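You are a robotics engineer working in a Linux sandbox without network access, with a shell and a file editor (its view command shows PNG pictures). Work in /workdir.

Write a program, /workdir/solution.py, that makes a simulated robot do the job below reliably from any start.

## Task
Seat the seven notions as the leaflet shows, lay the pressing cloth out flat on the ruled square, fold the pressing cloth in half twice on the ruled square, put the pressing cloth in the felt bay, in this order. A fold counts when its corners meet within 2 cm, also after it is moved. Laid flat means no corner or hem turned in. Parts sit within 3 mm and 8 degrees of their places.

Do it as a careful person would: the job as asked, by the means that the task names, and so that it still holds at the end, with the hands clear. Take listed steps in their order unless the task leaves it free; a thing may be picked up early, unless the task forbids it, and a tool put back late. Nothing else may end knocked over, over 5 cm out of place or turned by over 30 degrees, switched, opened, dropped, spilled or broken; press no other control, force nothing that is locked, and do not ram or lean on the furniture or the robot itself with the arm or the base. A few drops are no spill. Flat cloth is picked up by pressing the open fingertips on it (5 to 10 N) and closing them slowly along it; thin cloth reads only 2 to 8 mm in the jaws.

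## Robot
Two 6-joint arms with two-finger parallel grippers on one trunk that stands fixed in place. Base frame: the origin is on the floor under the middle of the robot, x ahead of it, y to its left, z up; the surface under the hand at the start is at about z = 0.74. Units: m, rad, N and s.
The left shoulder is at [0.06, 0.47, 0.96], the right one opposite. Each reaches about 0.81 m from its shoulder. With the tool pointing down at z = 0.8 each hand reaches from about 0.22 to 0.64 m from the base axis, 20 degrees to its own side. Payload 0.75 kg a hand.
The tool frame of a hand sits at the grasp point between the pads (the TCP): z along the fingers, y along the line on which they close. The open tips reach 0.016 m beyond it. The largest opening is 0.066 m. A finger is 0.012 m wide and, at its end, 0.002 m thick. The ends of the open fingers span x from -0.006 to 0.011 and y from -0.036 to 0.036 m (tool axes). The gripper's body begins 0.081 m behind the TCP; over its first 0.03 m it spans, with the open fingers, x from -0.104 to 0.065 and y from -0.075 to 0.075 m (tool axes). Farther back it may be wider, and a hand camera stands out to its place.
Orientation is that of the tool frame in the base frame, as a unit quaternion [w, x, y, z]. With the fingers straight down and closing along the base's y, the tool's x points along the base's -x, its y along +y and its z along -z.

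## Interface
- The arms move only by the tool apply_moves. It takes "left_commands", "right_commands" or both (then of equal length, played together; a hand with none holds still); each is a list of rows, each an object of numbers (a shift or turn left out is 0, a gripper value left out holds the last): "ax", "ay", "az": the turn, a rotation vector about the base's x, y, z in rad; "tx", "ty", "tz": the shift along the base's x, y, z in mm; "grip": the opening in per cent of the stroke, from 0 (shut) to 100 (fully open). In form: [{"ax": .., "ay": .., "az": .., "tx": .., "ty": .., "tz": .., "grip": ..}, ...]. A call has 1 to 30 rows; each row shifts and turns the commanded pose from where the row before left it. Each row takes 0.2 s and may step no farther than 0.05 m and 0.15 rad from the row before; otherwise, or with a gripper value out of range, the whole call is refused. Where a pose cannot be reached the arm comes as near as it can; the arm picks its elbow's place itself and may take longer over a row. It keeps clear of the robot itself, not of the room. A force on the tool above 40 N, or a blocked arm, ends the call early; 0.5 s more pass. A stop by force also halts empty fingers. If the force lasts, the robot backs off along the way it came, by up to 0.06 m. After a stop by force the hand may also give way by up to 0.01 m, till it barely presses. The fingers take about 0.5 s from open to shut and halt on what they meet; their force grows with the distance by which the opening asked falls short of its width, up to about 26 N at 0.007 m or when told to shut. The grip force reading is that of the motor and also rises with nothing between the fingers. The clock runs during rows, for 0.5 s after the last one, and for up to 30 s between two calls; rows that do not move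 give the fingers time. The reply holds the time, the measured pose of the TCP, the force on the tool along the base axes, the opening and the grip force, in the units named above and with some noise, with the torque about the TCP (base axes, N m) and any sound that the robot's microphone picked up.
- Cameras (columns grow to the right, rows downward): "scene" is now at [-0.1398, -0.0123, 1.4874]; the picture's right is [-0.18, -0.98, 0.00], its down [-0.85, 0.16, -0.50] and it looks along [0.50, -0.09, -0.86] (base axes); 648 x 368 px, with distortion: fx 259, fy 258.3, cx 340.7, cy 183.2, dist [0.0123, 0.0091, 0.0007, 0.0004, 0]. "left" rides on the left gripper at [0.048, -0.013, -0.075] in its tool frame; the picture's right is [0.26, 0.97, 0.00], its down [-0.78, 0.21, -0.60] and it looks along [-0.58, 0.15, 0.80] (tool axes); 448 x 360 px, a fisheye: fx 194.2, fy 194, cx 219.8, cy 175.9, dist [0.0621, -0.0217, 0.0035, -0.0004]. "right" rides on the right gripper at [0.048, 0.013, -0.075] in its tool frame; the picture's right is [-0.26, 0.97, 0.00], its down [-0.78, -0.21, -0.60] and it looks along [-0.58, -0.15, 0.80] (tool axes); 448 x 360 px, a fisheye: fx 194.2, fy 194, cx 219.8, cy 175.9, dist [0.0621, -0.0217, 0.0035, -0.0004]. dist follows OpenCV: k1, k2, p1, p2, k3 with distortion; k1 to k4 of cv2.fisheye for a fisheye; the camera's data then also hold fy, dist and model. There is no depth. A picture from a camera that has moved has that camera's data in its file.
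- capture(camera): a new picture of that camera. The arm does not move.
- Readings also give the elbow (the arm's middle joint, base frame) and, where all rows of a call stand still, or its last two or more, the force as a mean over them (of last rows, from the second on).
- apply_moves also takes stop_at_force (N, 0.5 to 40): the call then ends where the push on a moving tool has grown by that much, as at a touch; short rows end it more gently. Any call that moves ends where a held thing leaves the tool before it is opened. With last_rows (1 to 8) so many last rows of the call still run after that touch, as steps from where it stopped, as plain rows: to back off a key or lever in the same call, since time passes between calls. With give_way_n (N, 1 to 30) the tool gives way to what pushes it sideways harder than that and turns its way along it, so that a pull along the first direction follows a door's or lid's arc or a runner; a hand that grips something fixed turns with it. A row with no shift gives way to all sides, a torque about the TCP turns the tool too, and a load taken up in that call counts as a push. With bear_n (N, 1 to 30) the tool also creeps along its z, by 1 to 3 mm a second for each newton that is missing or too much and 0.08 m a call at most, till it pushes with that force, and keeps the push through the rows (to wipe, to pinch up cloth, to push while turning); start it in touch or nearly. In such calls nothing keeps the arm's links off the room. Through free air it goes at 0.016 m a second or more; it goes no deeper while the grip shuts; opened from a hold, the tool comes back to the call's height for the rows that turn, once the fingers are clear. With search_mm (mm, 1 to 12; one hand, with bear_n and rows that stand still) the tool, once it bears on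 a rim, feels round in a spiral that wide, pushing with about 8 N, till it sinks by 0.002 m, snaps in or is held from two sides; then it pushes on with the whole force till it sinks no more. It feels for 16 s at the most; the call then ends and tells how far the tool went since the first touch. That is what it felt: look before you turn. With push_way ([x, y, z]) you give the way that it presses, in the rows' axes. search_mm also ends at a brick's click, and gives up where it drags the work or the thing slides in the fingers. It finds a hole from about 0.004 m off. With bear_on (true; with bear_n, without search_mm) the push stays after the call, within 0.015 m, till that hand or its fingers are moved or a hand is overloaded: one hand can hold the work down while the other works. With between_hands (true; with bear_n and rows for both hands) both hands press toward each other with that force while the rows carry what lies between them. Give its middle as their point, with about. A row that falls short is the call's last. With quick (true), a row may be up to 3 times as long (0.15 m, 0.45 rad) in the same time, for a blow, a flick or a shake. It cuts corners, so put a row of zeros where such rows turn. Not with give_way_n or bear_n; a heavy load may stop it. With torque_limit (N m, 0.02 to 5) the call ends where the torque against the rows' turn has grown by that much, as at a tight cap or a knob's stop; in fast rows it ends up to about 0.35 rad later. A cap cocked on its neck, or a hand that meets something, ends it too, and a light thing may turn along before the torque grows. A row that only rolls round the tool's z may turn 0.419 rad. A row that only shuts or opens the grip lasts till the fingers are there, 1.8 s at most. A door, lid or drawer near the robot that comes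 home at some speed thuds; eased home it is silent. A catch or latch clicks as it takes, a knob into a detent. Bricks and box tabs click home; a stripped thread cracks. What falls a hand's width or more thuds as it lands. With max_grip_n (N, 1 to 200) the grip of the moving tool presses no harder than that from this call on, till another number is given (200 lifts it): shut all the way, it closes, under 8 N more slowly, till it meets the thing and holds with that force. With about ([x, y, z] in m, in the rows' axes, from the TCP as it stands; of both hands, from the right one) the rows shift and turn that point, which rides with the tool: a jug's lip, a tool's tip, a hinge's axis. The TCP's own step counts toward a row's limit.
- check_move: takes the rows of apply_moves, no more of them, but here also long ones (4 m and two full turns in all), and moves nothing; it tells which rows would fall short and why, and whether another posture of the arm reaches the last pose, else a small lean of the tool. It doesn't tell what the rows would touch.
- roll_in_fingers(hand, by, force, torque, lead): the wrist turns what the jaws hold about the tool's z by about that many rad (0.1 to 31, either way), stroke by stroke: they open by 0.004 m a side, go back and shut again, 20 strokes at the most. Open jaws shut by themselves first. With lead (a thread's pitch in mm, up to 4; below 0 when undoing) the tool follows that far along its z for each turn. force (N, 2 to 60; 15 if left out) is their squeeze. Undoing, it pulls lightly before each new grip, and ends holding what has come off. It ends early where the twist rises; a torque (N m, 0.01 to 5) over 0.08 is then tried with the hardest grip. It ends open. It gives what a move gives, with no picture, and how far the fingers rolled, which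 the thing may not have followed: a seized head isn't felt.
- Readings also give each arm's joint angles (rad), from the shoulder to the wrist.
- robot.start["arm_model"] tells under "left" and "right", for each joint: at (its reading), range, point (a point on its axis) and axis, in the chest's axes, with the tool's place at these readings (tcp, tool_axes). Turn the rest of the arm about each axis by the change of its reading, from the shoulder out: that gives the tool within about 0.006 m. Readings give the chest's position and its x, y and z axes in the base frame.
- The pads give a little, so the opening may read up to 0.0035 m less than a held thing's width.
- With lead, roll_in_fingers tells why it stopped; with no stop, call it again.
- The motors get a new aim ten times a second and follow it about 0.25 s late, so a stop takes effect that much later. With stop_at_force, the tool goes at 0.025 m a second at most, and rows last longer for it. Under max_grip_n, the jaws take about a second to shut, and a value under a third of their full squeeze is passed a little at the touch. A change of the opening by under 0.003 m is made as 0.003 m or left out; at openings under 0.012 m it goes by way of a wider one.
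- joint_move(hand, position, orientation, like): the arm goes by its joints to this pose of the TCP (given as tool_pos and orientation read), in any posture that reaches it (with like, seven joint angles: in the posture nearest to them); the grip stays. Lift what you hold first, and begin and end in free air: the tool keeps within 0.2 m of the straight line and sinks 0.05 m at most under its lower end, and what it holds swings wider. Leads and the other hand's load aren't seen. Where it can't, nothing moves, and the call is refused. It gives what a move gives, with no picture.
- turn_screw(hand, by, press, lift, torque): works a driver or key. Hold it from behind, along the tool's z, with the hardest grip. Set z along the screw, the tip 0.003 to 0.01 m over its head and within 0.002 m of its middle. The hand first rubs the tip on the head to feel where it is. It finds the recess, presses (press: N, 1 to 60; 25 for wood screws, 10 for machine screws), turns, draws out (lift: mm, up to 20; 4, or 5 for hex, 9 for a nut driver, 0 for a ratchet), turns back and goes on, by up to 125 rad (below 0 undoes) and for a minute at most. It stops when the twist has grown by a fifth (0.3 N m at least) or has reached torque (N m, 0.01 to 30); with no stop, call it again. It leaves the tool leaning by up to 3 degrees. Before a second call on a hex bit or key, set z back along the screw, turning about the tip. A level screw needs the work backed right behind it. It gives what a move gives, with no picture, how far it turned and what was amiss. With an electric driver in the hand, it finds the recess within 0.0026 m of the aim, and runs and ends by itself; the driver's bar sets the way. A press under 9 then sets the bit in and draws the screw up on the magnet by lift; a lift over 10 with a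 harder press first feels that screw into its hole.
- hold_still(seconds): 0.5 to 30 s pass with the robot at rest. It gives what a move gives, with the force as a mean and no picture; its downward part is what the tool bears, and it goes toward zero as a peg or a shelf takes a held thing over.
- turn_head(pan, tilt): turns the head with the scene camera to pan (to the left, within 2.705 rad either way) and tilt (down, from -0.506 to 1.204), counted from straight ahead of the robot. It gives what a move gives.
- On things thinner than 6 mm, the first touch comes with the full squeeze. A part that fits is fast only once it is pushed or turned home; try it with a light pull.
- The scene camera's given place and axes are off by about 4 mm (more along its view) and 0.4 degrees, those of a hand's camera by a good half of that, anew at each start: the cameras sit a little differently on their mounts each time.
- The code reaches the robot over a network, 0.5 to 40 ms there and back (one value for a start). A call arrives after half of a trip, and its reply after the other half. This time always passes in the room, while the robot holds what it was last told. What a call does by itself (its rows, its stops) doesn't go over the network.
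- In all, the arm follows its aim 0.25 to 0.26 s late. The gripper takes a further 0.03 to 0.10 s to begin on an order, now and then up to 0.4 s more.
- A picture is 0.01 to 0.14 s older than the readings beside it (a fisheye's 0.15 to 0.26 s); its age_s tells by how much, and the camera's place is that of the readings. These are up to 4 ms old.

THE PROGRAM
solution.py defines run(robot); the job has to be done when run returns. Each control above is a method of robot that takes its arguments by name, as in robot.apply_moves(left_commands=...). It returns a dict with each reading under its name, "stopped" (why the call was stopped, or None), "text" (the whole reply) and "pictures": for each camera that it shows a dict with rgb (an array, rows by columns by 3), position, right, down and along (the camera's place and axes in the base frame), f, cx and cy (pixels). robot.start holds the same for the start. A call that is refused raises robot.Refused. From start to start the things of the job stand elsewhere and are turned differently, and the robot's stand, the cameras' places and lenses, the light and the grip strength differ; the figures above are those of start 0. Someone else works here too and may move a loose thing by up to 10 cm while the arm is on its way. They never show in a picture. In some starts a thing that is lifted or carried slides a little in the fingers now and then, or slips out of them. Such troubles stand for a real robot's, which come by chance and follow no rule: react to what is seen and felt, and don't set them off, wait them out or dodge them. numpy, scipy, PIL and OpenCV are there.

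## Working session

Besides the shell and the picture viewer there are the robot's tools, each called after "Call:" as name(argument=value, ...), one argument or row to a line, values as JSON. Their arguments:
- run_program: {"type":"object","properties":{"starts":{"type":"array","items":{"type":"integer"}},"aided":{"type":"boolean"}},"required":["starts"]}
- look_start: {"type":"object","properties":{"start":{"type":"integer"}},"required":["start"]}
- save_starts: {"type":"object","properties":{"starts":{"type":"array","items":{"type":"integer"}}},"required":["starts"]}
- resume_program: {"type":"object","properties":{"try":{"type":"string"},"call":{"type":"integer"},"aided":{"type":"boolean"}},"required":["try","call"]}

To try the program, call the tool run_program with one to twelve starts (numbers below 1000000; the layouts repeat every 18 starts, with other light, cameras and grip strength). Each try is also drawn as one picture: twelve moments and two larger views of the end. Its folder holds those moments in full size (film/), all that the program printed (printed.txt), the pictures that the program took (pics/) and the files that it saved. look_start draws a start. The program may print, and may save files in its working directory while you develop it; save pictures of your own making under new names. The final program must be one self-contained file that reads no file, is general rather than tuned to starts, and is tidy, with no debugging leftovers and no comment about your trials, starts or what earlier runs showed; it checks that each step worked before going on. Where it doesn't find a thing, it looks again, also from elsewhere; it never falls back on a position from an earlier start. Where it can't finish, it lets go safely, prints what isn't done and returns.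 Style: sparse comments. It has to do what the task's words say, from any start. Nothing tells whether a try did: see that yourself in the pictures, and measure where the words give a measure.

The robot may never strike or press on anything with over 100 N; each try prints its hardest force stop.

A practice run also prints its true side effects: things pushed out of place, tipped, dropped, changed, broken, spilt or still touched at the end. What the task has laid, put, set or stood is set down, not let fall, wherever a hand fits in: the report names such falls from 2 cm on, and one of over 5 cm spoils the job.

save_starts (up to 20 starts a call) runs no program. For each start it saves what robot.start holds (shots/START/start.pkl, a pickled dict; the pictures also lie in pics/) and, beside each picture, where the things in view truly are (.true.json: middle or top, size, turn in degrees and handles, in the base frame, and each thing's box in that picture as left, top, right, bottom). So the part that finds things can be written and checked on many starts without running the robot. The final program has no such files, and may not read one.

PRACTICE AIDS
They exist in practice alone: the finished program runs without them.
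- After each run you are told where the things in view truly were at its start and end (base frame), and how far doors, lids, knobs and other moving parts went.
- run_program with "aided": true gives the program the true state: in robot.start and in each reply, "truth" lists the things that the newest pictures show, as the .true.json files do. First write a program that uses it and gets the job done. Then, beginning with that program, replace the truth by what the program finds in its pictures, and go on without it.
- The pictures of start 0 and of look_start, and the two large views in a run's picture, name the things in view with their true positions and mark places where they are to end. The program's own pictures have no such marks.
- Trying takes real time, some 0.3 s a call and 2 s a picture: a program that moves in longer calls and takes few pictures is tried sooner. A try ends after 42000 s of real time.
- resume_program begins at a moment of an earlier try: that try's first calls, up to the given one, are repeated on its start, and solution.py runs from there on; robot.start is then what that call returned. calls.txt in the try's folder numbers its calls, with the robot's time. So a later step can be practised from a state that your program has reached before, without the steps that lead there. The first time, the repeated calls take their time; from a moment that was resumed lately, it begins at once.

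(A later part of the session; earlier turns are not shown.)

```bash
cd /workdir; cat src/g_cloth.py
```

```text
INSET = 0.022
CHANCE = np.random.default_rng(0)


def surroundings(rig):
    leaflet = rig.mat * Pose([MAT[0] / 2, 0, 0], turn([0, 0.35, 0]))
    return [PLATFORM, Solid(leaflet, [0, -0.24, 0], [0.05, 0.26, 0.29])] + rig.fixtures


def touching(p, yaw, lean):
    """The pose in which both fingertips touch the level of p, on either side of it."""
    R = tool_axes(yaw, lean * heading(yaw)[:2])
    return Pose(p - R @ [0.001, 0, TIP] + UP * 0.005 * abs(np.sin(lean)), R)


def pinch_pose(arm, p, ridge, width, solids, stray=0.45):
    """The easiest pose that pinches up a ridge through p, with its cost; None if there is none."""
    ridge = arm.outward(p) + wrap(ridge - arm.outward(p), np.pi)
    options = sorted(((lean ** 2 + 3 * off ** 2 + 0.1 * (ridge + off - arm.outward(p)) ** 2, ridge + off, lean)
                      for off in np.linspace(-stray, stray, 7) for lean in np.radians(np.arange(-19, 39, 3.8))))
    for cost, yaw, lean in options:
        pose = touching(p, yaw, lean)
        if arm.reaches(pose) and clearance(pose, width, solids) > 0.005:
            pose.cost = cost
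            return pose
    return None


def corner_pose(arm, corner, way, solids):
    """Two of the cloth's corners fold along their diagonal; the others buckle there and are pinched square to the hem."""
    if corner.folds_diagonally:
        return pinch_pose(arm, at_height(corner.p + INSET * corner.inward, TABLE), bearing(corner.inward), 0.05, solids)
    hem, ridge = (turn(UP * sense * way * arm.side * np.pi / 4) @ corner.inward for sense in (1, -1))
    return pinch_pose(arm, at_height(corner.p + 0.03 * hem + 0.015 * ridge, TABLE), bearing(ridge), 0.05, solids, 0.15)


def way_to_lay(a, b):
    """1 if cloth held by these corners, a on the left, lies as it is when drawn away from the robot; else -1."""
    return 1 if np.cross(b.p - a.p, a.inward + b.inward)[2] < 0 else -1


def holds_cloth(arm):
    return 0.0007 < arm.width < 0.012


def press(rig, poses, widths, load=6.5):
    above = {arm: pose.shifted(UP * 0.008) for arm, pose in poses.items()}
    rig.move({arm: [pose.shifted(UP * 0.03), pose] for arm, pose in above.items()}, 0.02, widths)
    rig.settle(above, 0.0015, 4)
    return rig.play({arm: [pose.shifted(UP * z) for z in (0.005, 0.002, 0, 0, 0)] for arm, pose in poses.items()},
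                    loads=np.array([0, 0, 0, 0.5, 1]) * load)


def gather(rig, poses, width, load):
    """Shuts the fingers along the cloth under pressure, which a stopped call takes off."""
    press(rig, poses, dict.fromkeys(poses, width), load)
    rig.pause()
    for _ in range(6):
        if rig.grip(dict.fromkeys(poses, 0.0), int(max(arm.width for arm in poses) / 0.006) + 1):
            return
        rig.play({arm: [arm.pose.shifted(UP * (pose.p[2] - arm.pose.p[2]))] * 2 for arm, pose in poses.items()}, loads=load)


def pinch(rig, poses, width):
    """A narrow, light pinch takes the top layer alone, a wide one takes all that lies under the fingers."""
    gather(rig, poses, width, 130 * width)
    rig.move({arm: arm.pose.shifted(UP * 0.02) for arm in poses}, 0.008)
    return all(holds_cloth(arm) for arm in poses)


def survey(rig):
    rig.park(*rig.arms)
    rig.pause()
    return ClothMap(rig.scene(), rig.mat, free=rig.free)


def close_map(rig, arm, height=0.001):
    """The cloth as the hand's camera shows it, or the scene camera where glare blinds that."""
    cloth = ClothMap(look_on_mat(rig, arm), rig.mat, 0.001, height, rig.free)
    return ClothMap(rig.scene(), rig.mat, 0.001, height, rig.free) if cloth.dazzled else cloth


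def hover(rig, poses, width=OPENING):
    """Takes the hands to where their cameras have these poses' fingertips in clear view."""
    routes = {}
    for arm, pose in poses.items():
        spot = pose.shifted(UP * 0.075)
        routes[arm] = [arm.pose.shifted(UP * np.clip(0.86 - arm.pose.p[2], 0, 0.2)), spot.shifted(UP * 0.05), spot]
    rig.move(routes, 0.035, dict.fromkeys(poses, width))


def corner_near(rig, arm, p, within=0.03):
    corners = close_map(rig, arm).corners(p, within)
    return corners[0] if corners else None


def fingertip(arm, p, yaw=None):
    """The pose in which the shut fingers end at p."""
    lean = arm.lean_to_reach(p + UP * TIP) - np.clip((0.26 - p[0]) / 0.04, 0, 1) * np.array([0.25, 0])
    R = tool_axes(arm.outward(p) if yaw is None else yaw, lean)
    return Pose(p - R @ [0.001, 0, TIP] + UP * 0.005 * np.sin(length(lean)), R)


def can_touch(arm, p):
    return length(arm.lean_to_reach(p + UP * TIP)) < 0.6 and p[0] > 0.21


def put_finger(rig, arm, p, load=6.0):
    pose = fingertip(arm, p)
    rig.go(arm, [arm.pose.shifted(UP * np.clip(0.84 - arm.pose.p[2], 0, 0.2)), pose.shifted(UP * 0.08),
                 pose.shifted(UP * 0.03)], width=0.0, within=0.003)
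    return rig.play({arm: [pose.shifted(UP * z) for z in (0.022, 0.012, 0.005, 0.001, 0, 0)]},
                    loads=np.array([0, 0, 0, 0, 0.5, 1]) * load)


def stroke(rig, arm, route, load=6.0, step=0.012):
    points = np.concatenate([np.linspace(a, b, int(length(b - a) / step) + 2)[1:] for a, b in zip(route, route[1:])])
    poses = [fingertip(arm, p) for p in itertools.takewhile(lambda p: can_touch(arm, p), points)]
    return bool(poses) and rig.play({arm: poses}, loads=load)


def lift(rig, *arms, by=0.05):
    rig.move({arm: arm.pose.shifted(UP * by) for arm in arms}, 0.02)


def release_cloth(rig, arms, away=np.zeros(3)):
    """Lets go and lifts the hands, shutting them to feel whether cloth has clung to a finger."""
    for width in (0.034, 0.05, OPENING):
        rig.let_go(arms, width)
        rig.move({arm: [arm.pose.shifted(away + UP * 0.025), arm.pose.shifted(2 * away + UP * 0.06)] for arm in arms}, 0.015)
        rig.grip(dict.fromkeys(arms, 0.0))
        arms = [arm for arm in arms if holds_cloth(arm)]
        if not arms:
            return
        rig.move({arm: arm.pose.shifted(-2 * away - UP * 0.055) for arm in arms}, 0.015)


def put_down(rig):
    """Lowers whatever cloth the hands hold and lets go of it."""
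    arms = [arm for arm in rig.arms if arm.width < 0.014]
    low = {arm: arm.pose.shifted(UP * (TABLE + 0.025 - tip_of(arm)[2])) for arm in arms if holds_cloth(arm)}
    low = {arm: pose for arm, pose in low.items() if pose.p[2] < arm.pose.p[2] and pose(hand_points(0))[:, 2].min() > TABLE + 0.015}
    if low:
        rig.move(low, 0.015)
    if arms:
        release_cloth(rig, arms)


def slide(rig, route):
    """Draws the cloth along under a fingertip, with the arm that gets farthest and pulls rather than pushes."""
    def ease(arm):
        points = np.linspace(route[0], route[-1], 12)
        reached = len(list(itertools.takewhile(lambda p: can_touch(arm, p), points)))
        return reached - length(arm.lean_to_reach(route[-1] + UP * TIP))

    arm = max(rig.arms, key=ease)
    if can_touch(arm, route[0]):
        rig.make_way(arm)
        if put_finger(rig, arm, route[0]):
            stroke(rig, arm, route)
        lift(rig, arm)


def shift_cloth(rig, local, shift):
    """Slides the cloth, known by points on it in the mat's frame, by its leading side."""
    across = np.abs((local - local.mean(0)) @ [shift[1], -shift[0]]) / length(shift)
    depth = local @ unit(shift)
    lane = across < max(0.03, across.min() + 0.01)
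    start = local[lane & (depth > depth[lane].max() - 0.025)].mean(0) - 0.008 * unit(shift)
    end = np.clip(start + shift, [-0.17, 2 * rig.cloth_y - 0.17], [0.16, 0.2])
    gate = [[0.09, 0.15]] if start[1] > 0.22 else []
    slide(rig, [rig.mat([x, y, 0]) for x, y in [start] + gate + [end]])


def shift_corner(rig, corner, shift):
    """Slides a corner by the point nearest to it that a fingertip reaches."""
    spots = [at_height(corner.p + depth * corner.inward, TABLE) for depth in np.arange(0.04, 0.14, 0.01)]
    start = next((p for p in spots if any(can_touch(arm, p) for arm in rig.arms)), spots[-1])
    slide(rig, [start, start + shift])


def shake_out(rig, spots):
    """Pinches the cloth up at the first of these spots that a hand gets to and lays it trailing on the ruled square."""
    for spot, arm in itertools.product(spots, rig.arms[::-1]):
        pose = pinch_pose(arm, spot, 0.0, 0.04, surroundings(rig), 1.5)
        if pose is not None:
            hover(rig, {arm: pose})
            look_on_mat(rig, arm)
            if pinch(rig, {arm: pose}, 0.04):
                route = [cloth_place(rig)([0, arm.side * y, z]) for y, z in ((-0.1, 0.36), (-0.04, 0.25), (0.13, 0.02))]
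                rig.move({arm: [arm.over(p) for p in [spot + UP * 0.36] + route]}, 0.018)
            release_cloth(rig, [arm])
            return
    raise Failed("the cloth lies where the fingers do not get to it")


def draw_from_bay(rig, corner):
    """Draws the cloth by its top layer over the wall onto the ruled square, which unrolls a fold that lies on the right."""
    arm = rig.right
    poses = (pinch_pose(arm, at_height(corner.p + depth * corner.inward, TABLE + BOARD + 0.001), bearing(corner.inward), 0.04,
                        surroundings(rig), 0.8) for depth in np.arange(INSET, 0.15, 0.008))
    pose = next((pose for pose in poses if pose is not None), None)
    if pose is None:
        raise Failed("the cloth lies where the fingers do not get to it")
    hover(rig, {arm: pose})
    if any(pinch(rig, {arm: pose}, width) for width in (0.035, 0.04, 0.045)):
        start, end = pose.p, rig.mat([min(0.48 - rig.mat.p[0], 0.05), rig.cloth_y + 0.14, TIP + 0.008])
        yaw = yaw_and_lean(pose.R)[0]
        rig.move({arm: [arm.over(start + t * (end - start) + UP * z, yaw) for t, z in ((0.04, 0.06), (0.8, 0.06), (1, 0))]}, 0.012)
    release_cloth(rig, [arm])


def corner_in_bay(rig, checks):
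    return Corner(rig.tray(rig.tray.local(checks).max(0)), -rig.tray.R.T[[1, 0]], rig.top_checks)


def bring_onto_mat(rig, middle, within):
    for _ in range(8):
        cloth = survey(rig)
        checks = find_checks(cloth.view, rig.mat)
        if checks is not None and rig.tray.local(checks.mean(0))[1] < 0.125:
            draw_from_bay(rig, corner_in_bay(rig, checks))
        elif checks is not None:
            local = rig.mat.local(checks)[:, :2]
            shift = np.add(middle, [0, rig.cloth_y]) - (local.min(0) + local.max(0)) / 2
            if length(shift) < within:
                return cloth
            shift_cloth(rig, local, shift * (1 + 0.015 / length(shift)))
    raise Failed("the cloth could not be brought onto the ruled square")


def held_at(rig, x, z, inward, slack):
    """Both hands with a hem, x ahead of the middle of the ruled square and z above it.

    inward is the angle from the x axis at which the diagonals run into the cloth from the held corners.
    """
    poses = {}
    for arm in rig.arms:
        p = rig.mat([x, rig.cloth_y + arm.side * (CLOTH / 2 - arm.inset - slack), z])
        lean = arm.lean_to_reach(p + UP * 0.01, REACH + 0.005)
        lean = lean if length(lean) > 0.25 else 0.25 * heading(arm.outward(p))[:2]
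        yaw = arm.outward(p) + np.clip(wrap(arm.twist - arm.side * inward - arm.outward(p)), -1.6, 1.6)
        R = tool_axes(yaw, lean)
        poses[arm] = Pose(p - R @ [0, 0, TIP - 0.004], R)
    return poses


def carry_hem(rig, stations, step=0.018):
    stations = [held_at(rig, *station) for station in stations]
    return rig.move({arm: [station[arm] for station in stations] for arm in rig.arms}, step)


def choose_pair(rig, cloth):
    """Two points of the outline for the left and right hand, and the shift that brings both within reach.

    Neighbouring corners come first. Cloth that has been handled is doubled on the side by which it hung, so that
    side comes last, and chance keeps a choice that did not help from being made for ever.
    """
    solids, options = surroundings(rig), []
    room = max(0.0, rig.mat.local(cloth.plan.points[cloth.mask])[:, 0].min(initial=0) + 0.21)
    shifts = [shift for shift in lattice(*[np.arange(-3, 4) * 0.03] * 2, [0]) if shift[0] >= -room]
    for pair in itertools.permutations(cloth.corners()[:6], 2):
        a, b = pair
        span = length(a.p - b.p)
        if not 0.06 < span < CLOTH + 0.02 or a.p[1] < b.p[1] - 0.04:
            continue
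        doubt = a.misfit + b.misfit + (0 if a.next_to(b) else 0.7 + 3 * abs(span - 0.27)) + 0.6 * (way_to_lay(a, b) < 0)
        doubt += 2.5 * max(0.0, 0.3 - (a.p[1] - b.p[1]) / span)
        if rig.folded_side is not None:
            side = unit((a.p + b.p) / 2 - cloth.plan.points[cloth.mask].mean(0))
            doubt += 4 * abs(span - 0.28) + max(0.0, side @ rig.folded_side) ** 4 + 0.6 * CHANCE.random()
        for shift in sorted(shifts, key=lambda shift: length(shift) + abs(shift @ unit(a.p - b.p))):
            moved = [Corner(corner.p + shift, corner.hems, corner.blue, corner.misfit) for corner in pair]
            if length(shift) and any((np.abs(rig.mat.local(c.p)[:2]) > MAT / 2 - 0.02).any() for c in moved):
                continue
            poses = [corner_pose(arm, corner, way_to_lay(a, b), solids) for arm, corner in zip(rig.arms, moved)]
            if None not in poses:
                options.append((doubt + poses[0].cost + poses[1].cost + 6 * length(shift), a, b, shift))
                break
    return min(options, key=lambda option: option[0])[1:] if options else None


def take_corner(rig, arm, corner, way, solids, covering=False):
    """Pinches up a corner; one that is covering other cloth does not show in the outline and is taken where it is given."""
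    for width in [0.05] * 4 if rig.folded_side is None else (0.031, 0.036, 0.042, 0.05):
        pose = corner_pose(arm, corner, way, solids) or arm.over(at_height(corner.p, TABLE + TIP))
        hover(rig, {arm: pose})
        seen = corner_near(rig, arm, corner.p, 0.09)
        if seen is None:
            return False
        if covering:
            seen = corner
        moved, corner = length(seen.p - corner.p), seen
        pose = corner_pose(arm, corner, way, solids)
        if moved > 0.035:
            continue
        if pose is None:
            return False
        if pinch(rig, {arm: pose}, width if corner.folds_diagonally else min(width, 0.044)):
            arm.twist = yaw_and_lean(pose.R)[0] - bearing(corner.inward)
            arm.inset = 0.025 if corner.folds_diagonally else 0.041
            return True
    return False


def crowded(rig, a, b, way):
    """Whether the hand on one of these corners would be in the way of the other."""
    left, right = (corner_pose(arm, corner, way, surroundings(rig)) for arm, corner in zip(rig.arms, (a, b)))
    if left is None or right is None or length(a.p - b.p) < (0.21 if a.p[1] - b.p[1] < 0.06 else 0.245):
        return True
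    return min(apart(left.shifted(UP * z), right, OPENING) for z in np.linspace(-0.1, 0.1, 5)) < 0.015


def take_two_corners(rig, a, b, way):
    """Takes the corners one after the other and lifts the first to its hand's side, early if the other needs the room."""
    def lift_aside():
        if length(a.p - b.p) < 0.235 or a.p[1] - b.p[1] < 0.19:
            rig.move({first: [first.over(p + UP * 0.06, yaw_and_lean(first.pose.R)[0]) for p in (own.p, aside)]}, 0.015)

    orders = []
    for (first, own), (second, other) in itertools.permutations(zip(rig.arms, (a, b))):
        orders.append((other.p + 0.235 * unit(unit(own.p - other.p) + [0, 1.2 * first.side, 0]), first, own, second, other))
    aside, first, own, second, other = min(orders, key=lambda order: length(order[0] - rig.mat.p))
    early = crowded(rig, a, b, way)
    if not take_corner(rig, first, own, way, surroundings(rig)):
        return False
    if early:
        lift_aside()
    if not take_corner(rig, second, other, way, surroundings(rig) + hand_solids(first.pose)):
        return False
    if not early:
        lift_aside()
    return all(map(holds_cloth, rig.arms))


def cloth_place(rig):
    """Where the spread cloth is to lie: on the ruled square, with its corners in reach."""
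    return rig.mat * flat_pose(max(0.412 - rig.mat.p[0], -0.008), rig.cloth_y, 0, 0)


def draw_along(rig, paths):
    """Presses shut fingertips on the cloth and takes it along these paths."""
    starts = {arm: path[0] for arm, path in paths.items()}
    if any(length(arm.pose.p - start.p) > 0.06 for arm, start in starts.items()):
        hover(rig, starts, 0.0)
    done = press(rig, starts, dict.fromkeys(starts, 0.0)) and rig.play(paths, loads=6.0)
    lift(rig, *paths)
    return done


def lay_out(rig, way):
    """Lets the cloth hang from both hands and lays it down trailing, away from the robot if way is 1."""
    inward = np.pi / 2 + way * np.pi / 4
    start = max(0.21 - rig.mat.p[0], -0.24) if way > 0 else -0.16
    end = way * rig.mat.local(cloth_place(rig).p)[0] + 0.132
    x = np.clip(rig.mat.local((rig.left.pose.p + rig.right.pose.p) / 2)[0], -0.1, 0.05)
    if not carry_hem(rig, [(x, 0.12, inward, 0.005)]):
        return False
    slack = (CLOTH - rig.left.inset - rig.right.inset - length(tip_of(rig.left) - tip_of(rig.right))) / 2
    if slack > 0.017:
        carry_hem(rig, [(x, 0.12, inward, min(2 * slack, 0.06))])
    else:
        slack = 0.0
    if not carry_hem(rig, [(x, 0.315, inward, slack), (way * start, 0.31, inward, slack)]):
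        return False
    rig.pause(1.0)
    path = [(0, 0.285), (0.13, 0.27), (0.25, 0.255), (0.43, 0.22), (0.55, 0.195), (0.71, 0.144), (0.87, 0.082), (0.96, 0.033), (1, 0.01)]
    carry_hem(rig, [(way * (start + t * (end - start)), z, inward, slack) for t, z in path], 0.014)
    return not slack and all(tip_of(arm)[2] < TABLE + 0.04 for arm in rig.arms)


def spread_pinches(rig, way):
    """Lets go of the laid cloth and draws the two pinched corners apart."""
    ahead, left = way * rig.mat.R[:, 0], rig.mat.R[:, 1]
    spots = {arm: at_height(tip_of(arm), TABLE) - 0.012 * ahead for arm in rig.arms}
    release_cloth(rig, rig.arms, 0.01 * ahead)
    paths = {arm: [fingertip(arm, spot + t * 0.016 * arm.side * left) for t in np.linspace(0, 1, 7)] for arm, spot in spots.items()}
    rig.move({arm: path[0].shifted(UP * 0.045) for arm, path in paths.items()})
    draw_along(rig, paths)


def close_look(rig, arm, corner):
    """The corner as the hand's camera shows it from above."""
    hover(rig, {arm: fingertip(arm, corner.p + 0.01 * corner.inward)})
    return close_map(rig, arm).square_corner(corner) or corner


def sweep_out(rig, arm, corner, pin):
    """Brushes a corner that is turned over outward, while the other hand holds the cloth down."""
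    other = rig.right if arm is rig.left else rig.left
    put_finger(rig, other, pin)
    start, end = (corner.p + depth * corner.inward + UP * 0.0035 for depth in (2 * corner.short + 0.025, 0.012))
    pose = fingertip(arm, start)
    rig.go(arm, [pose.shifted(UP * 0.06), pose.shifted(UP * 0.02), pose], 0.02, width=0.013, within=0.001)
    stroke(rig, arm, [start, end], 0, 0.005)
    rig.play({arm: [fingertip(arm, at_height(end, TABLE))] * 4}, loads=np.array([2, 5, 6, 6]))
    lift(rig, arm, other)
    rig.park(other)


def sides_of(corners):
    """The lengths of the near, right, far and left side."""
    return np.array([length(a.p - b.p) for a, b in zip(corners, corners[1:] + corners[:1])])


def middle_of(corners):
    return at_height(np.mean([corner.p for corner in corners], 0), TABLE)


def lengthwise(corners):
    return unit(corners[2].p + corners[3].p - corners[0].p - corners[1].p)


def square_up(rig, cloth, place, spots, within, angle):
    """Slides flat cloth to its place under two fingertips at these spots of it; False if it lies there already."""
    corners = cloth.sheet()
    now = Pose(middle_of(corners), turn(UP * bearing(lengthwise(corners))))
    twist = now.twist_to(place)
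    if length(twist[:2]) < within and abs(twist[5]) < angle:
        return False
    draw_along(rig, {arm: [fingertip(arm, now.nudged(1.1 * t * twist)(np.r_[spot, 0] * (1 + min(0.035, 0.17 * t))))
                           for t in np.linspace(0, 1, 20)] for arm, spot in zip(rig.arms, spots)})
    return True


def smooth(rig):
    """The spread cloth once no corner is turned in; None if brushing does not get it flat."""
    swept, slides = [0] * 4, 0
    while True:
        cloth = survey(rig)
        corners = cloth.sheet()
        if corners is None or cloth.area < 0.86 * CLOTH ** 2:
            return None
        within = 0.025 if cloth.enclosed > 0.93 else 0.01
        if slides < 3 and square_up(rig, cloth, cloth_place(rig), [(0, 0.115), (0, -0.115)], within, 0.12):
            slides += 1
            continue
        for i in np.argsort([-corner.short for corner in corners]):
            arm, corner = rig.left if i in (0, 3) else rig.right, corners[i]
            if corner.short > 0.008:
                rig.make_way(arm)
                corner = close_look(rig, arm, corner)
            bare = corner.missing > (50e-6, 140e-6, 170e-6, 200e-6)[swept[i]]
            if corner.short > (0.007 if bare else 0.013) + 0.003 * bool(swept[i]):
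                break
        else:
            return cloth if cloth.dent(corners) < 0.014 else None
        if swept[i] >= (1 if corner.missing > 0.0009 else 3):
            return None
        swept[i] += 1
        sweep_out(rig, arm, corner, (corners[3 - i].p + corners[i ^ 1].p * 2 + corners[i ^ 2].p * 3) / 6)


def lay_taken(rig, taken, way):
    done = taken and lay_out(rig, way)
    rig.folded_side = way * rig.mat.R[:, 0]
    if done:
        spread_pinches(rig, way)
    else:
        put_down(rig)
    return done


def hang_and_lay(rig):
    if rig.folded_side is None:
        cloth = bring_onto_mat(rig, [np.interp(rig.mat.p[0], [0.45, 0.5], [-0.025, -0.045]), -0.02], 0.028)
    else:
        cloth = bring_onto_mat(rig, [0, 0], 0.035)
    if cloth.area > 0.72 * CLOTH ** 2:
        rig.folded_side = None
    for _ in range(3):
        pair = choose_pair(rig, cloth)
        if pair is None:
            shake_out(rig, [at_height(p, TABLE) for p in [c.p + INSET * c.inward for c in cloth.corners()] + list(cloth.rim[::40])])
            return False
        a, b, shift = pair
        way = way_to_lay(a, b)
        if not length(shift):
            break
        for arm, corner in zip(rig.arms, (a, b)):
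            if corner_pose(arm, corner, way, surroundings(rig)) is None:
                shift_corner(rig, corner, shift * 1.3)
        cloth = survey(rig)
    return lay_taken(rig, take_two_corners(rig, a, b, way), way)
```

```bash
cd /workdir; cat sq2.py; ./lg.sh 224 191 . 45 | cut -c1-170 | grep -v "File\|~~\|\^^"; python3 sq2.py 224_start186:35-200,224_start191:35-260 6 260
```

```text
from dev import *
# sq2.py RUN_startN:from-to,.. cols px
ims=[]; px=int(sys.argv[3])
for r in sys.argv[1].split(','):
    r,k=r.split(':'); a,b=map(int,k.split('-'))
    for v in [v for v in views(r) if not v.fisheye and a<=v.call<=b]:
        plan=Plan(v.mat.p[0]+np.array([-0.2,0.2]),v.mat.p[1]+np.array([-0.21,0.19]),0.4/px,TABLE+0.003)
        im=np.ascontiguousarray(np.clip(plan.draw(v)*0.9,0,255).astype(np.uint8))
        if 'pressing cloth' in v.truth:
            C=np.array(v.truth['pressing cloth']['own_corners'])+v.mat.p-v.truth['ruled square']['top']
            for k,c in enumerate(plan.index(C)): cv2.circle(im,tuple(int(x) for x in c.round()),3,[(255,0,0),(255,160,0)][k%2],1)
        ims.append(label(np.ascontiguousarray(im[::-1,::-1]),f'{r[-3:]} {v.call}'))
show('a',montage(ims,int(sys.argv[2]),1.0))
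 28 t 40.9 calibrated
 35 t 53.3 seated
 [[73,526,1],[60,380,0],[177,367,1],[189,516,1]] top 49 []
44 shift_cloth None [0.0,66.0]
55 shift_cloth None [0.0,0.0]
58 choose_pair ([([-33,150],(0,0),0.33),([114,84],(0,1),0.23)],([-0.03, 0. , 0. ])) [0.0,0.0]
63 shift_corner None [0.0,0.0]
66 choose_pair ([([-35,150],(0,0),0.29),([66,97],(0,1),0.32)],([ 0. ,-0.03, 0. ])) [0.0,0.0]
72 shift_corner None [0.0,0.0]
75 choose_pair ([([-35,149],(0,0),0.39),([76,44],(0,1),0.91)],([0.,0.,0.])) [0.0,0.0]
88 pinch right [ 84. -29. 2.] yaw 18 lean 19 drift [-4. -1. 9.] w 0.0069 True
88 take_corner True [0.0,6.9]
98 pinch left [-53. 141. 0.] yaw -76 lean 0 drift [-2. 3. 10.] w 0.0016 True
98 take_corner True [1.6,6.9]
98 take_two_corners True [1.6,6.9]
103 lay_out True [1.6,2.0]
 118 t 239.3 flat
 [[144,151,7],[-113,45,21],[5,-155,7],[111,-139,1]] top 25 []
 area 0.777 0.92 70 [([-135,57],19),([-45,-229],61),([237,-139],0),([139,150],0)]
120 choose_pair ([([-111,70],(0,0),1.38),([60,-196],(0,0),1.1)],([0.,0.,0.])) [0.0,0.0]
133 pinch left [-106. 26. 2.] yaw -9 lean 19 drift [ 2. 1. 17.] w 0.0019 True
133 take_corner True [1.9,0.0]
136 take_corner False [1.9,65.7]
136 take_two_corners False [1.9,65.7]
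 139 t 274.6 hang
 [[132,156,5],[-126,45,19],[-15,-174,1],[109,-137,1]] top 26 []
142 choose_pair ([([-121,45],(1,0),1.18),([38,-192],(0,0),1.1)],([0.03,0.03,0. ])) [0.0,65.7]
 [call 147 stop] stopped in row 3 (right hand): the force on the tool passed its limit at 50 N (the readings are from after the stop); the commanded pose is now the measu
148 shift_corner None [0.0,0.0]
151 choose_pair ([([-121,45],(1,0),1.14),([35,-192],(0,0),1.1)],([0.03,0.03,0. ])) [0.0,0.0]
 [call 156 stop] stopped in row 4 (right hand): the force on the tool passed its limit at 44 N (the readings are from after the stop); the commanded pose is now the measu
157 shift_corner None [0.0,0.0]
160 choose_pair ([([133,156],(0,0),0.31),([145,-142],(0,0),1.21)],([-0.09, 0. , 0. ])) [0.0,0.0]
166 shift_corner None [0.0,0.0]
187 pinch right [ 95. -49. 2.] yaw 45 lean 19 drift [ 1. -1. 12.] w 0.0018 True
187 take_corner True [0.0,1.8]
190 take_corner False [65.5,1.8]
190 take_two_corners False [65.5,1.8]
 193 t 376.5 hang
 [[-13,182,6],[-220,-14,22],[-13,-176,1],[127,-63,1]] top 25 []
Traceback (most recent call last):
```

View /workdir/view/a.png

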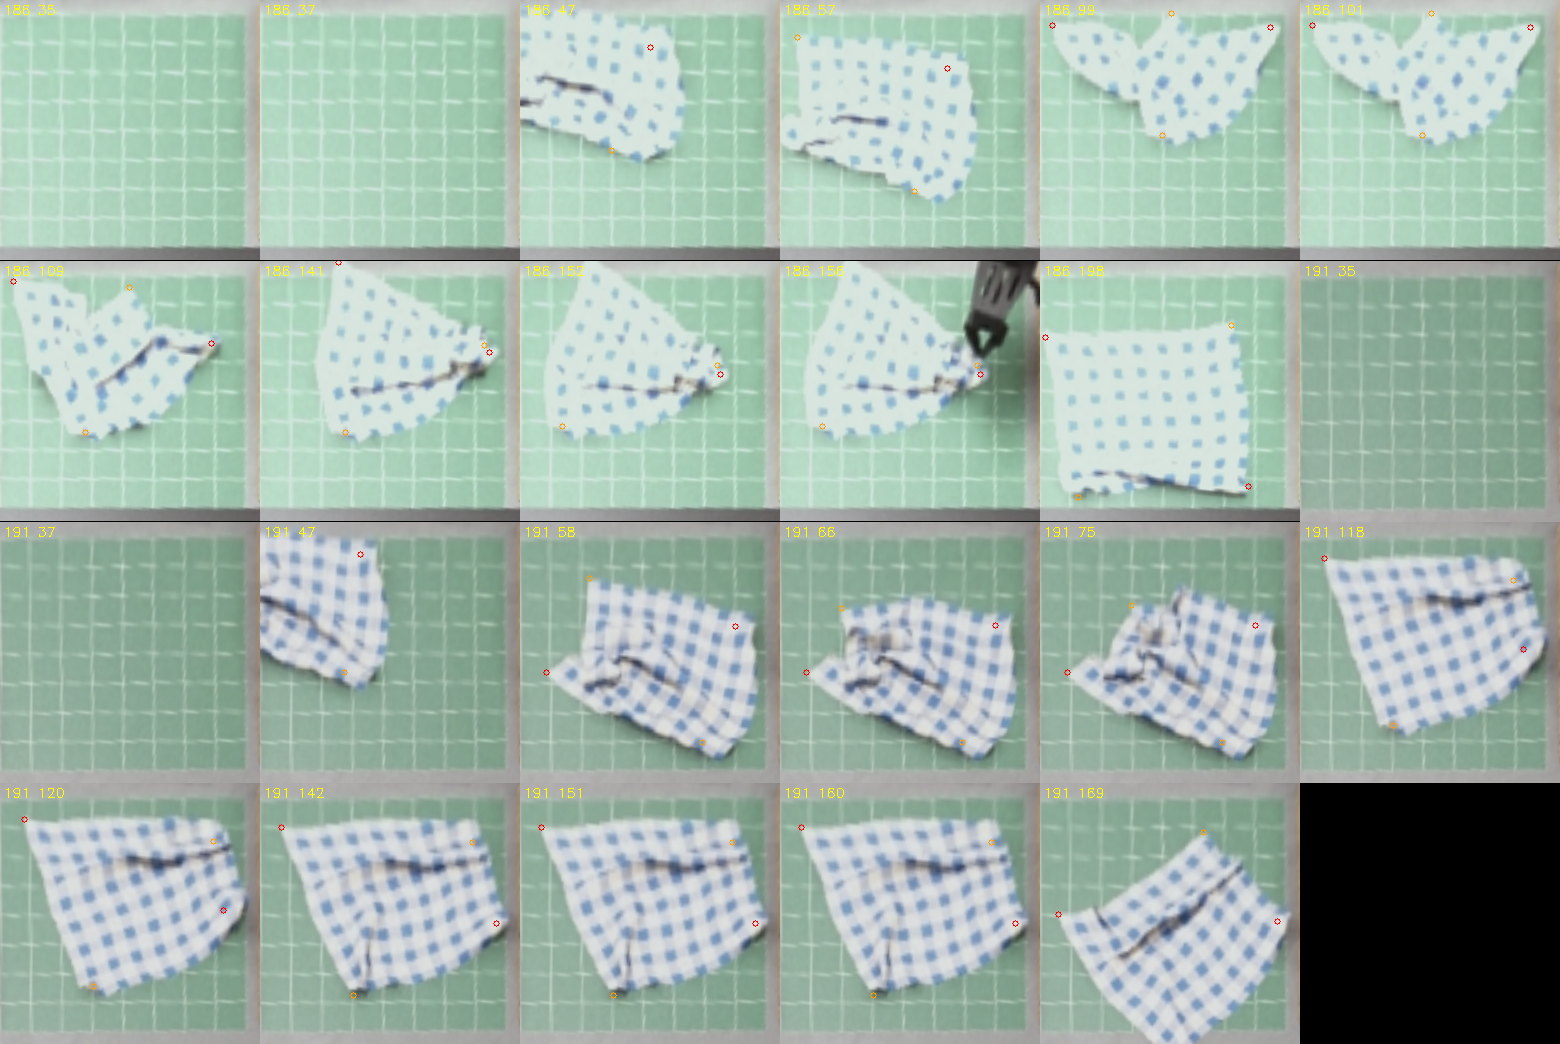

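```bash
cd /workdir; cat > t_m.py <<'EOF'
from dev import *
ims=[]
for r,calls in (('224_start191',(120,142,160)),('224_start186',(57,109,198))):
  S=pickle.load(open(f'runs/{r}/log.pkl','rb'))[1]; free=S[max(S)]['room'][1]; print(free)
  for v in views(r):
    if not v.fisheye and v.call in calls:
        c=ClothMap(v,v.mat,free=free); im=np.ascontiguousarray(np.clip(c.plan.draw(v)*0.9,0,255).astype(np.uint8))
        im[c.mask&~ndimage.binary_erosion(c.mask)]=(255,0,0)
        for k in c.corners()[:6]:
            a,b=(tuple(int(x) for x in c.plan.index(p).round()) for p in (k.p,k.p+0.04*k.inward)); cv2.line(im,a,b,(255,255,0),1); cv2.circle(im,b,2,(0,0,0),-1)
        ims.append(label(big(im[::-1,::-1],1.5),v.call))
show('a',montage(ims,3,1.0))
EOF
python3 t_m.py; sed -n 144,148p runs/224_start191/calls.txt | cut -c1-400
```

```text
(-0.20047287776168637, 0.18989138136539094)
(-0.20099796261733333, 0.2009900058020716)
144 286.8 s apply_moves
145 287.6 s apply_moves
146 289.3 s apply_moves
147 290.4 s apply_moves
148 292.4 s apply_moves
```

View /workdir/view/a.png

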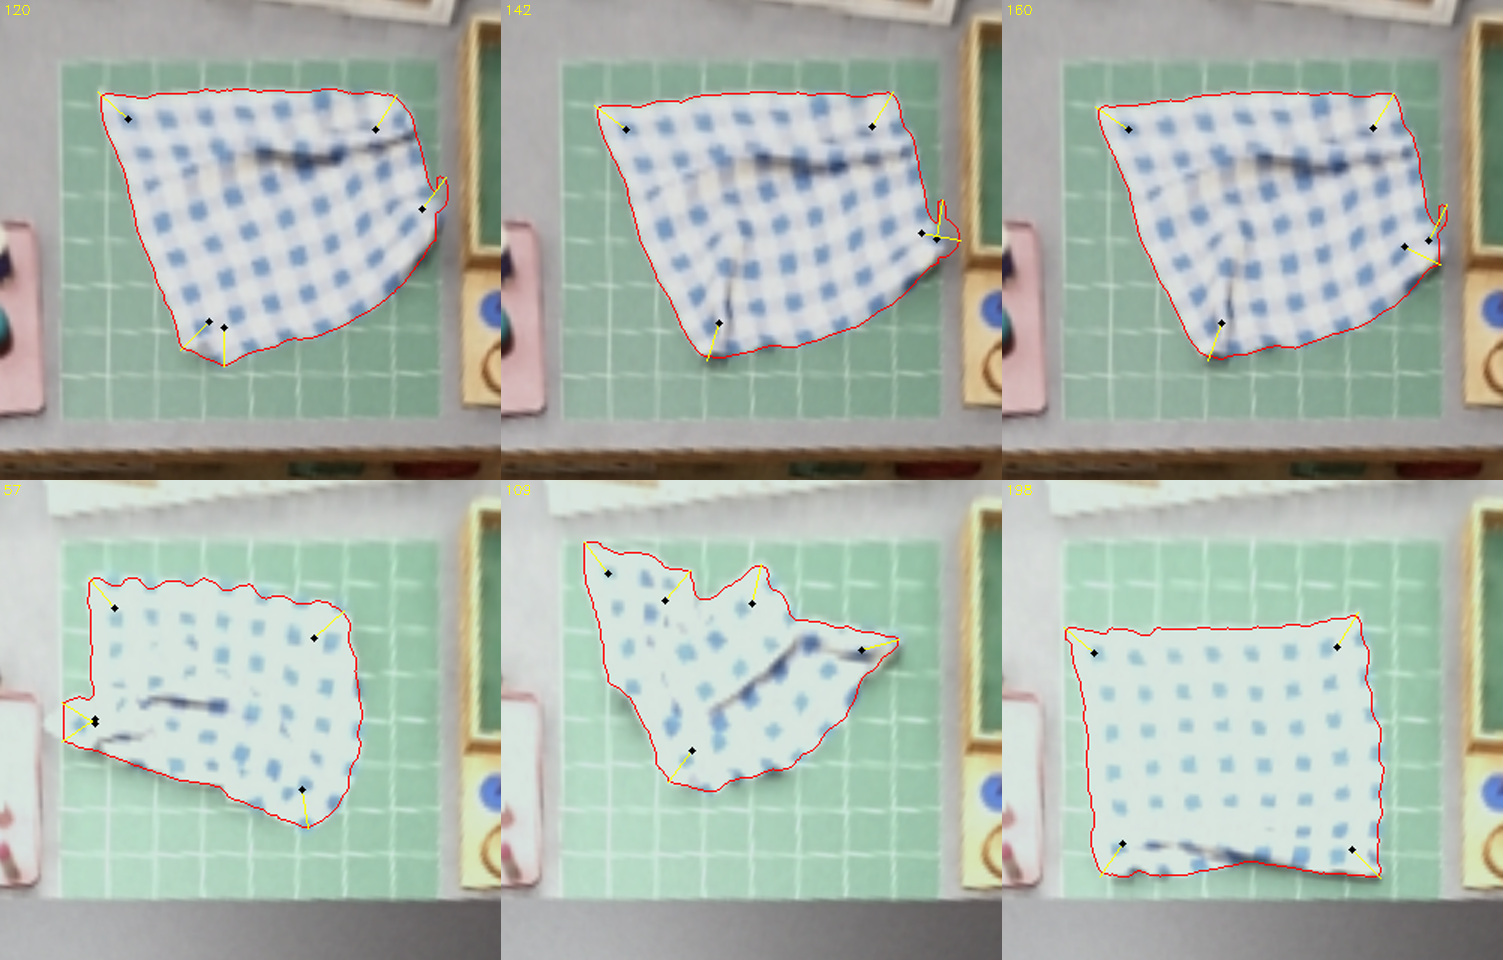

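```bash
cd /workdir; cat > ed6.py <<'EOF'
from sub import sub
sub('D','''        count, parts = cv2.connectedComponents(cv2.morphologyEx(mask.astype''','''        mask &= self.on_mat | (cv2.morphologyEx(mask.astype(np.uint8), cv2.MORPH_OPEN, disc(int(0.012 / cell))) > 0)
        count, parts = cv2.connectedComponents(cv2.morphologyEx(mask.astype''')
EOF
python3 ed6.py; cat tr.py; cat an4.py; for s in 180 181 183 184 185 187 188 189 190; do echo "--- $s"; ./lg.sh 224 $s 'z |f2|stowed|hidden|short|^ *\[\[' 200 | tail -22 | cut -c1-150 | grep -v "^ *area" | tail -12; done
```

```text
TR=[]
def offs(tag,full=0,cam=None):
    v=_scene(RIG)
    if 'pressing cloth' not in SPY.truth: return
    C=1e3*RIG.mat.local(own(RIG)); f=lambda d:','.join(str(int(round(x))) for x in d)
    LAST.setdefault('ORD',[0,1,2,3])
    if tag=='arch':
        o=np.argsort(C[:,0]); n,fa=o[:2],o[2:]; n=n[np.argsort(C[n,2])]; fa=fa[np.argsort(-C[fa,2])]
        LAST['ORD']=[0,1,2,3] if set(n)=={2,3} else [fa[0],fa[1],n[0],n[1]]
    C=C[LAST['ORD']]
    s=f"{tag} {f(C[2]-C[3])}"+(f" t{f((C[3]-1e3*RIG.mat.local(tip_of(RIG.right)))[:2])} w{round(1e3*RIG.right.width,1)}" if full==1 else '')
    if full==2: s=f"{tag} 1:{f((C[1]-C[0]))} 3:{f((C[3]-C[0]))} 2:{f((C[2]-C[0]))} G{int(round(max(length(a-b) for a,b in itertools.combinations(C,2))))}"
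    print(SPY.n,s); TR.append(s)
wrap_fn('raise_end',lambda *a:offs('arch'),Page)

wrap_fn('landing',lambda *a:offs('pull',1),Page)
wrap_fn('turn_onto',lambda *a:offs('F2',2),Page)
wrap_fn('find_tray',lambda *a:RIG.folded_side is not None and offs('Q',2))
wrap_fn('take_by_fold',lambda *a:Q.get('held') and offs('held',2))
def body(robot):
    global VAR
    VAR=int(robot.start['pictures']['scene']['rgb'][::7,::7].astype(int).sum())
    try: chain(robot)
    finally:
        BRIEF.append(' | '.join(b for b in BRIEF2 if 'NO' in b or 'turn' in b or 'stowed' in b)); BRIEF.append(' | '.join(TR))

wrap_fn('gauge',lambda r,*a:(TR.append(f'W{1e3*r:.2f}'),print(SPY.n,'gauge',round(1e3*r,2),round(1e3*RIG.left.width,1))),Rig)
wrap_fn('flap',lambda r,*a:print(SPY.n,'flap',round(1e3*r),'bottom',mm(RIG.bottom_corner)),Page)
def seen_top(r,m,guess):
    keep('z top' if m.mat is RIG.mat else 'z bay',m.view,spot=guess.p,hems=guess.hems,blue=guess.blue,bottom=RIG.bottom_corner,floor=(m.mat.p,m.mat.R))
wrap_fn('top_corner',seen_top,ClothMap)
def met(r,top,h):
    offs('BAY',2); s=f'meet {r} {(1e3*top.hems@(top.p-top.tip)).round().astype(int)} {(1e3*h).round().astype(int)} m{top.misfit:.2f}'; print(SPY.n,s); TR.append(s)
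wrap_fn('corners_meet',met)
from dev import *
import glob
ims=[]
for d in sorted(sum([glob.glob(f'runs/{r}_start*') for r in sys.argv[1].split(',')],[])):
    for v in views(d[5:]):
        if v.tag in('z top','z bay') and hasattr(v,'floor') and 'pressing cloth' in v.truth and re.search(sys.argv[2],v.tag):
            C=np.array(v.truth['pressing cloth']['own_corners'])+v.mat.p-v.truth['ruled square']['top']
            m=ClothMap(v,v.mat,0.001,0.004) if v.tag=='z top' else ClothMap(v,Pose(*v.floor),0.001,BOARD+0.004,size=BAY_SIZE)
            t=m.top_corner(Corner(v.spot,v.hems,v.blue)); G=round(1e3*max(length(a-b) for a,b in itertools.combinations(C,2)))
            im=np.clip(m.plan.draw(v),0,255).astype(np.uint8); im[~m.mask]//=2; im=np.pad(im,((60,60),(60,60),(0,0))); c=m.plan.index(C[0]+0.015*v.hems.sum(0)).round().astype(int); im=big(im[c[1]:c[1]+120,c[0]:c[0]+120],2)
            for p,col in ([(t.p,(255,0,0)),(t.tip,(255,0,255))] if t else [])+[(p,(0,0,0)) for p in C]+([(v.bottom,(0,255,0))] if v.tag=='z top' else []): dots(im,m.plan.index(p)-c+60,2,col,2)
            ims.append(label(im[::-1,::-1],f"{d[14:]} G{G} "+(f"{1e3*length(t.p-t.tip):.0f} m{t.misfit:.2f}" if t else '')))
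show('a',montage(ims,6,1.0))
--- 180
552 second_fold True [16.4,16.1]
 555 t 1010.5 f2
 [[142,-32,12],[143,-31,1],[131,-37,3],[128,-31,2]] top 21 [17]
 571 t 1043.3 q
 [[80,111,10],[77,111,1],[85,96,2],[80,93,1]] top 20 [20]
575 Q 1:-5,-3,-1 3:-8,15,-1 2:-5,15,8 G20
592 take_by_fold True [0.0,2.4]
593 held 1:-6,-4,0 3:-7,15,0 2:-5,17,8 G22
 604 t 1104.2 stowed
 [[151,-266,17],[139,-255,9],[144,-265,10],[140,-269,9]] top 31 [18]
605 BAY 1:-4,-4,-1 3:-5,10,-1 2:7,-1,7 G18
605 meet True [ 9 -1] [9 4] m0.06
--- 181
262 second_fold True [15.9,15.6]
 265 t 476.4 f2
 [[141,-35,1],[139,-28,1],[138,-34,4],[139,-42,2]] top 19 [14]
 282 t 509.5 q
 [[83,111,1],[76,109,1],[79,106,4],[90,110,2]] top 18 [14]
286 Q 1:-7,-2,0 3:7,-1,1 2:-4,-5,3 G14
305 take_by_fold True [0.0,2.1]
306 held 1:-7,-4,0 3:7,-2,1 2:-3,-6,3 G14
 317 t 573.8 stowed
 [[143,-243,9],[138,-249,9],[139,-259,13],[144,-249,13]] top 24 [16]
318 BAY 1:-5,-6,0 3:1,-6,4 2:-4,-16,4 G17
318 meet True [12 1] [3 9] m0.18
--- 183
245 second_fold False [15.6,15.9]
 248 t 474.6 f2
 [[126,-54,5],[126,-51,1],[144,-45,3],[144,-47,2]] top 18 [20]
 264 t 506.4 q
 [[72,99,3],[70,98,1],[59,120,4],[60,123,2]] top 17 [26]
268 Q 1:-2,-1,-2 3:-12,24,-1 2:-13,21,1 G27
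285 take_by_fold True [0.0,2.3]
286 held 1:-2,-2,-2 3:-13,25,-1 2:-13,22,0 G29
 297 t 568.6 stowed
 [[147,-281,12],[146,-287,9],[139,-260,11],[138,-254,9]] top 25 [33]
298 BAY 1:-1,-6,-3 3:-9,27,-3 2:-8,21,-1 G34
298 meet True [6 7] [15 1] m0.09
--- 184
216 second_fold True [15.8,16.2]
 219 t 414.0 f2
 [[127,-22,1],[123,-17,1],[137,-16,1],[136,-22,1]] top 22 [14]
 233 t 445.4 q
 [[27,110,1],[22,105,1],[19,119,1],[26,119,1]] top 22 [14]
238 Q 1:-5,-5,0 3:-1,9,0 2:-8,9,0 G15
256 take_by_fold True [0.0,2.4]
257 held 1:-4,-4,0 3:0,9,0 2:-7,10,0 G14
 268 t 509.1 stowed
 [[138,-248,9],[131,-253,8],[145,-248,10],[141,-236,9]] top 26 [19]
269 BAY 1:-7,-5,-1 3:3,12,0 2:7,0,1 G20
269 meet True [11 0] [11 0] m0.15
--- 185
261 second_fold True [15.8,16.1]
 264 t 459.7 f2
 [[134,-46,1],[134,-41,1],[141,-26,6],[146,-43,1]] top 22 [21]
 281 t 493.1 q
 [[94,92,1],[89,92,1],[82,96,8],[92,102,1]] top 19 [14]
285 Q 1:-5,0,0 3:-2,10,0 2:-12,4,7 G14
303 take_by_fold True [0.0,2.6]
304 held 1:-6,0,0 3:-2,11,0 2:-9,2,6 G13
 315 t 561.0 stowed
 [[154,-268,9],[148,-267,9],[147,-269,14],[149,-256,9]] top 27 [14]
316 BAY 1:-6,1,0 3:-5,12,0 2:-7,-1,5 G14
316 meet True [14 4] [5 6] m0.22
--- 187
255 second_fold True [15.6,15.6]
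 258 t 477.9 f2
 [[152,-35,1],[152,-30,1],[152,-37,7],[155,-37,5]] top 20 [9]
 274 t 510.9 q
 [[94,104,1],[89,104,1],[91,107,5],[96,107,4]] top 18 [8]
278 Q 1:-5,0,0 3:2,3,3 2:-3,3,4 G8
295 take_by_fold True [0.0,2.6]
296 held 1:-5,0,0 3:2,3,2 2:-2,2,4 G8
 307 t 576.0 stowed
 [[146,-260,9],[143,-265,9],[145,-265,15],[146,-261,13]] top 25 [7]
308 BAY 1:-3,-5,0 3:0,-1,4 2:-1,-5,6 G8
308 meet True [6 0] [4 4] m0.10
--- 188
 File "solution.py",line 2845,in chain
 exec(Q.get('go','fold_and_stow(rig,NOTIONS)'),globals(),locals())
 ~~~~^^^^^^^^^^^^^^^^^^^^^^^^^^^^^^^^^^^^^^^^^^^^^^^^^^^^^^^^^^^^^
 File "<string>",line 1,in <module>
 File "solution.py",line 2580,in fold_and_stow
 spread = hang_and_lay(rig) if top is None else open_out(rig,top)
 ~~~~~~~~~~~~^^^^^
 File "solution.py",line 2833,in g
 if ROUNDS[0]>Q.get('rounds',3): raise Failed('dev limit')
 ^^^^^^^^^^^^^^^^^^^^^^^^^
<run_path>.Failed: dev limit

--- 189
 ~~~~^^^^^^^^^^^^^^^^^^^^^^^^^^^^^^^^^^^^^^^^^^^^^^^^^^^^^^^^^^^^^
 File "<string>",line 1,in <module>
 File "solution.py",line 2580,in fold_and_stow
 spread = hang_and_lay(rig) if top is None else open_out(rig,top)
 ~~~~~~~~^^^^^^^^^^
 File "solution.py",line 2799,in g
 r=o(*a,**k); f(r,*a); return r
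 File "solution.py",line 2833,in g
 if ROUNDS[0]>Q.get('rounds',3): raise Failed('dev limit')
 ^^^^^^^^^^^^^^^^^^^^^^^^^
<run_path>.Failed: dev limit

--- 190
 239 t 446.0 f2
 [[145,-31,1],[146,-26,1],[151,-25,3],[151,-32,3]] top 20 [8]
 255 t 478.0 q
 [[77,113,1],[73,112,1],[73,117,4],[77,120,3]] top 20 [9]
259 Q 1:-4,-1,0 3:0,7,2 2:-4,4,3 G9
275 take_by_fold True [0.0,2.7]
276 held 1:-4,-1,0 3:0,7,2 2:-4,3,3 G9
 [call 282 stop] None ['left hand out of reach,approached as far as the arm can: row 2 (row 2: the arm is stretched; short by 0.007 m and 0.0 rad)']
 289 t 543.1 stowed
 [[145,-270,10],[140,-271,9],[148,-273,12],[147,-262,10]] top 28 [11]
290 BAY 1:-5,-1,-1 3:2,8,0 2:3,-3,2 G11
290 meet True [15 0] [3 3] m0.12
```

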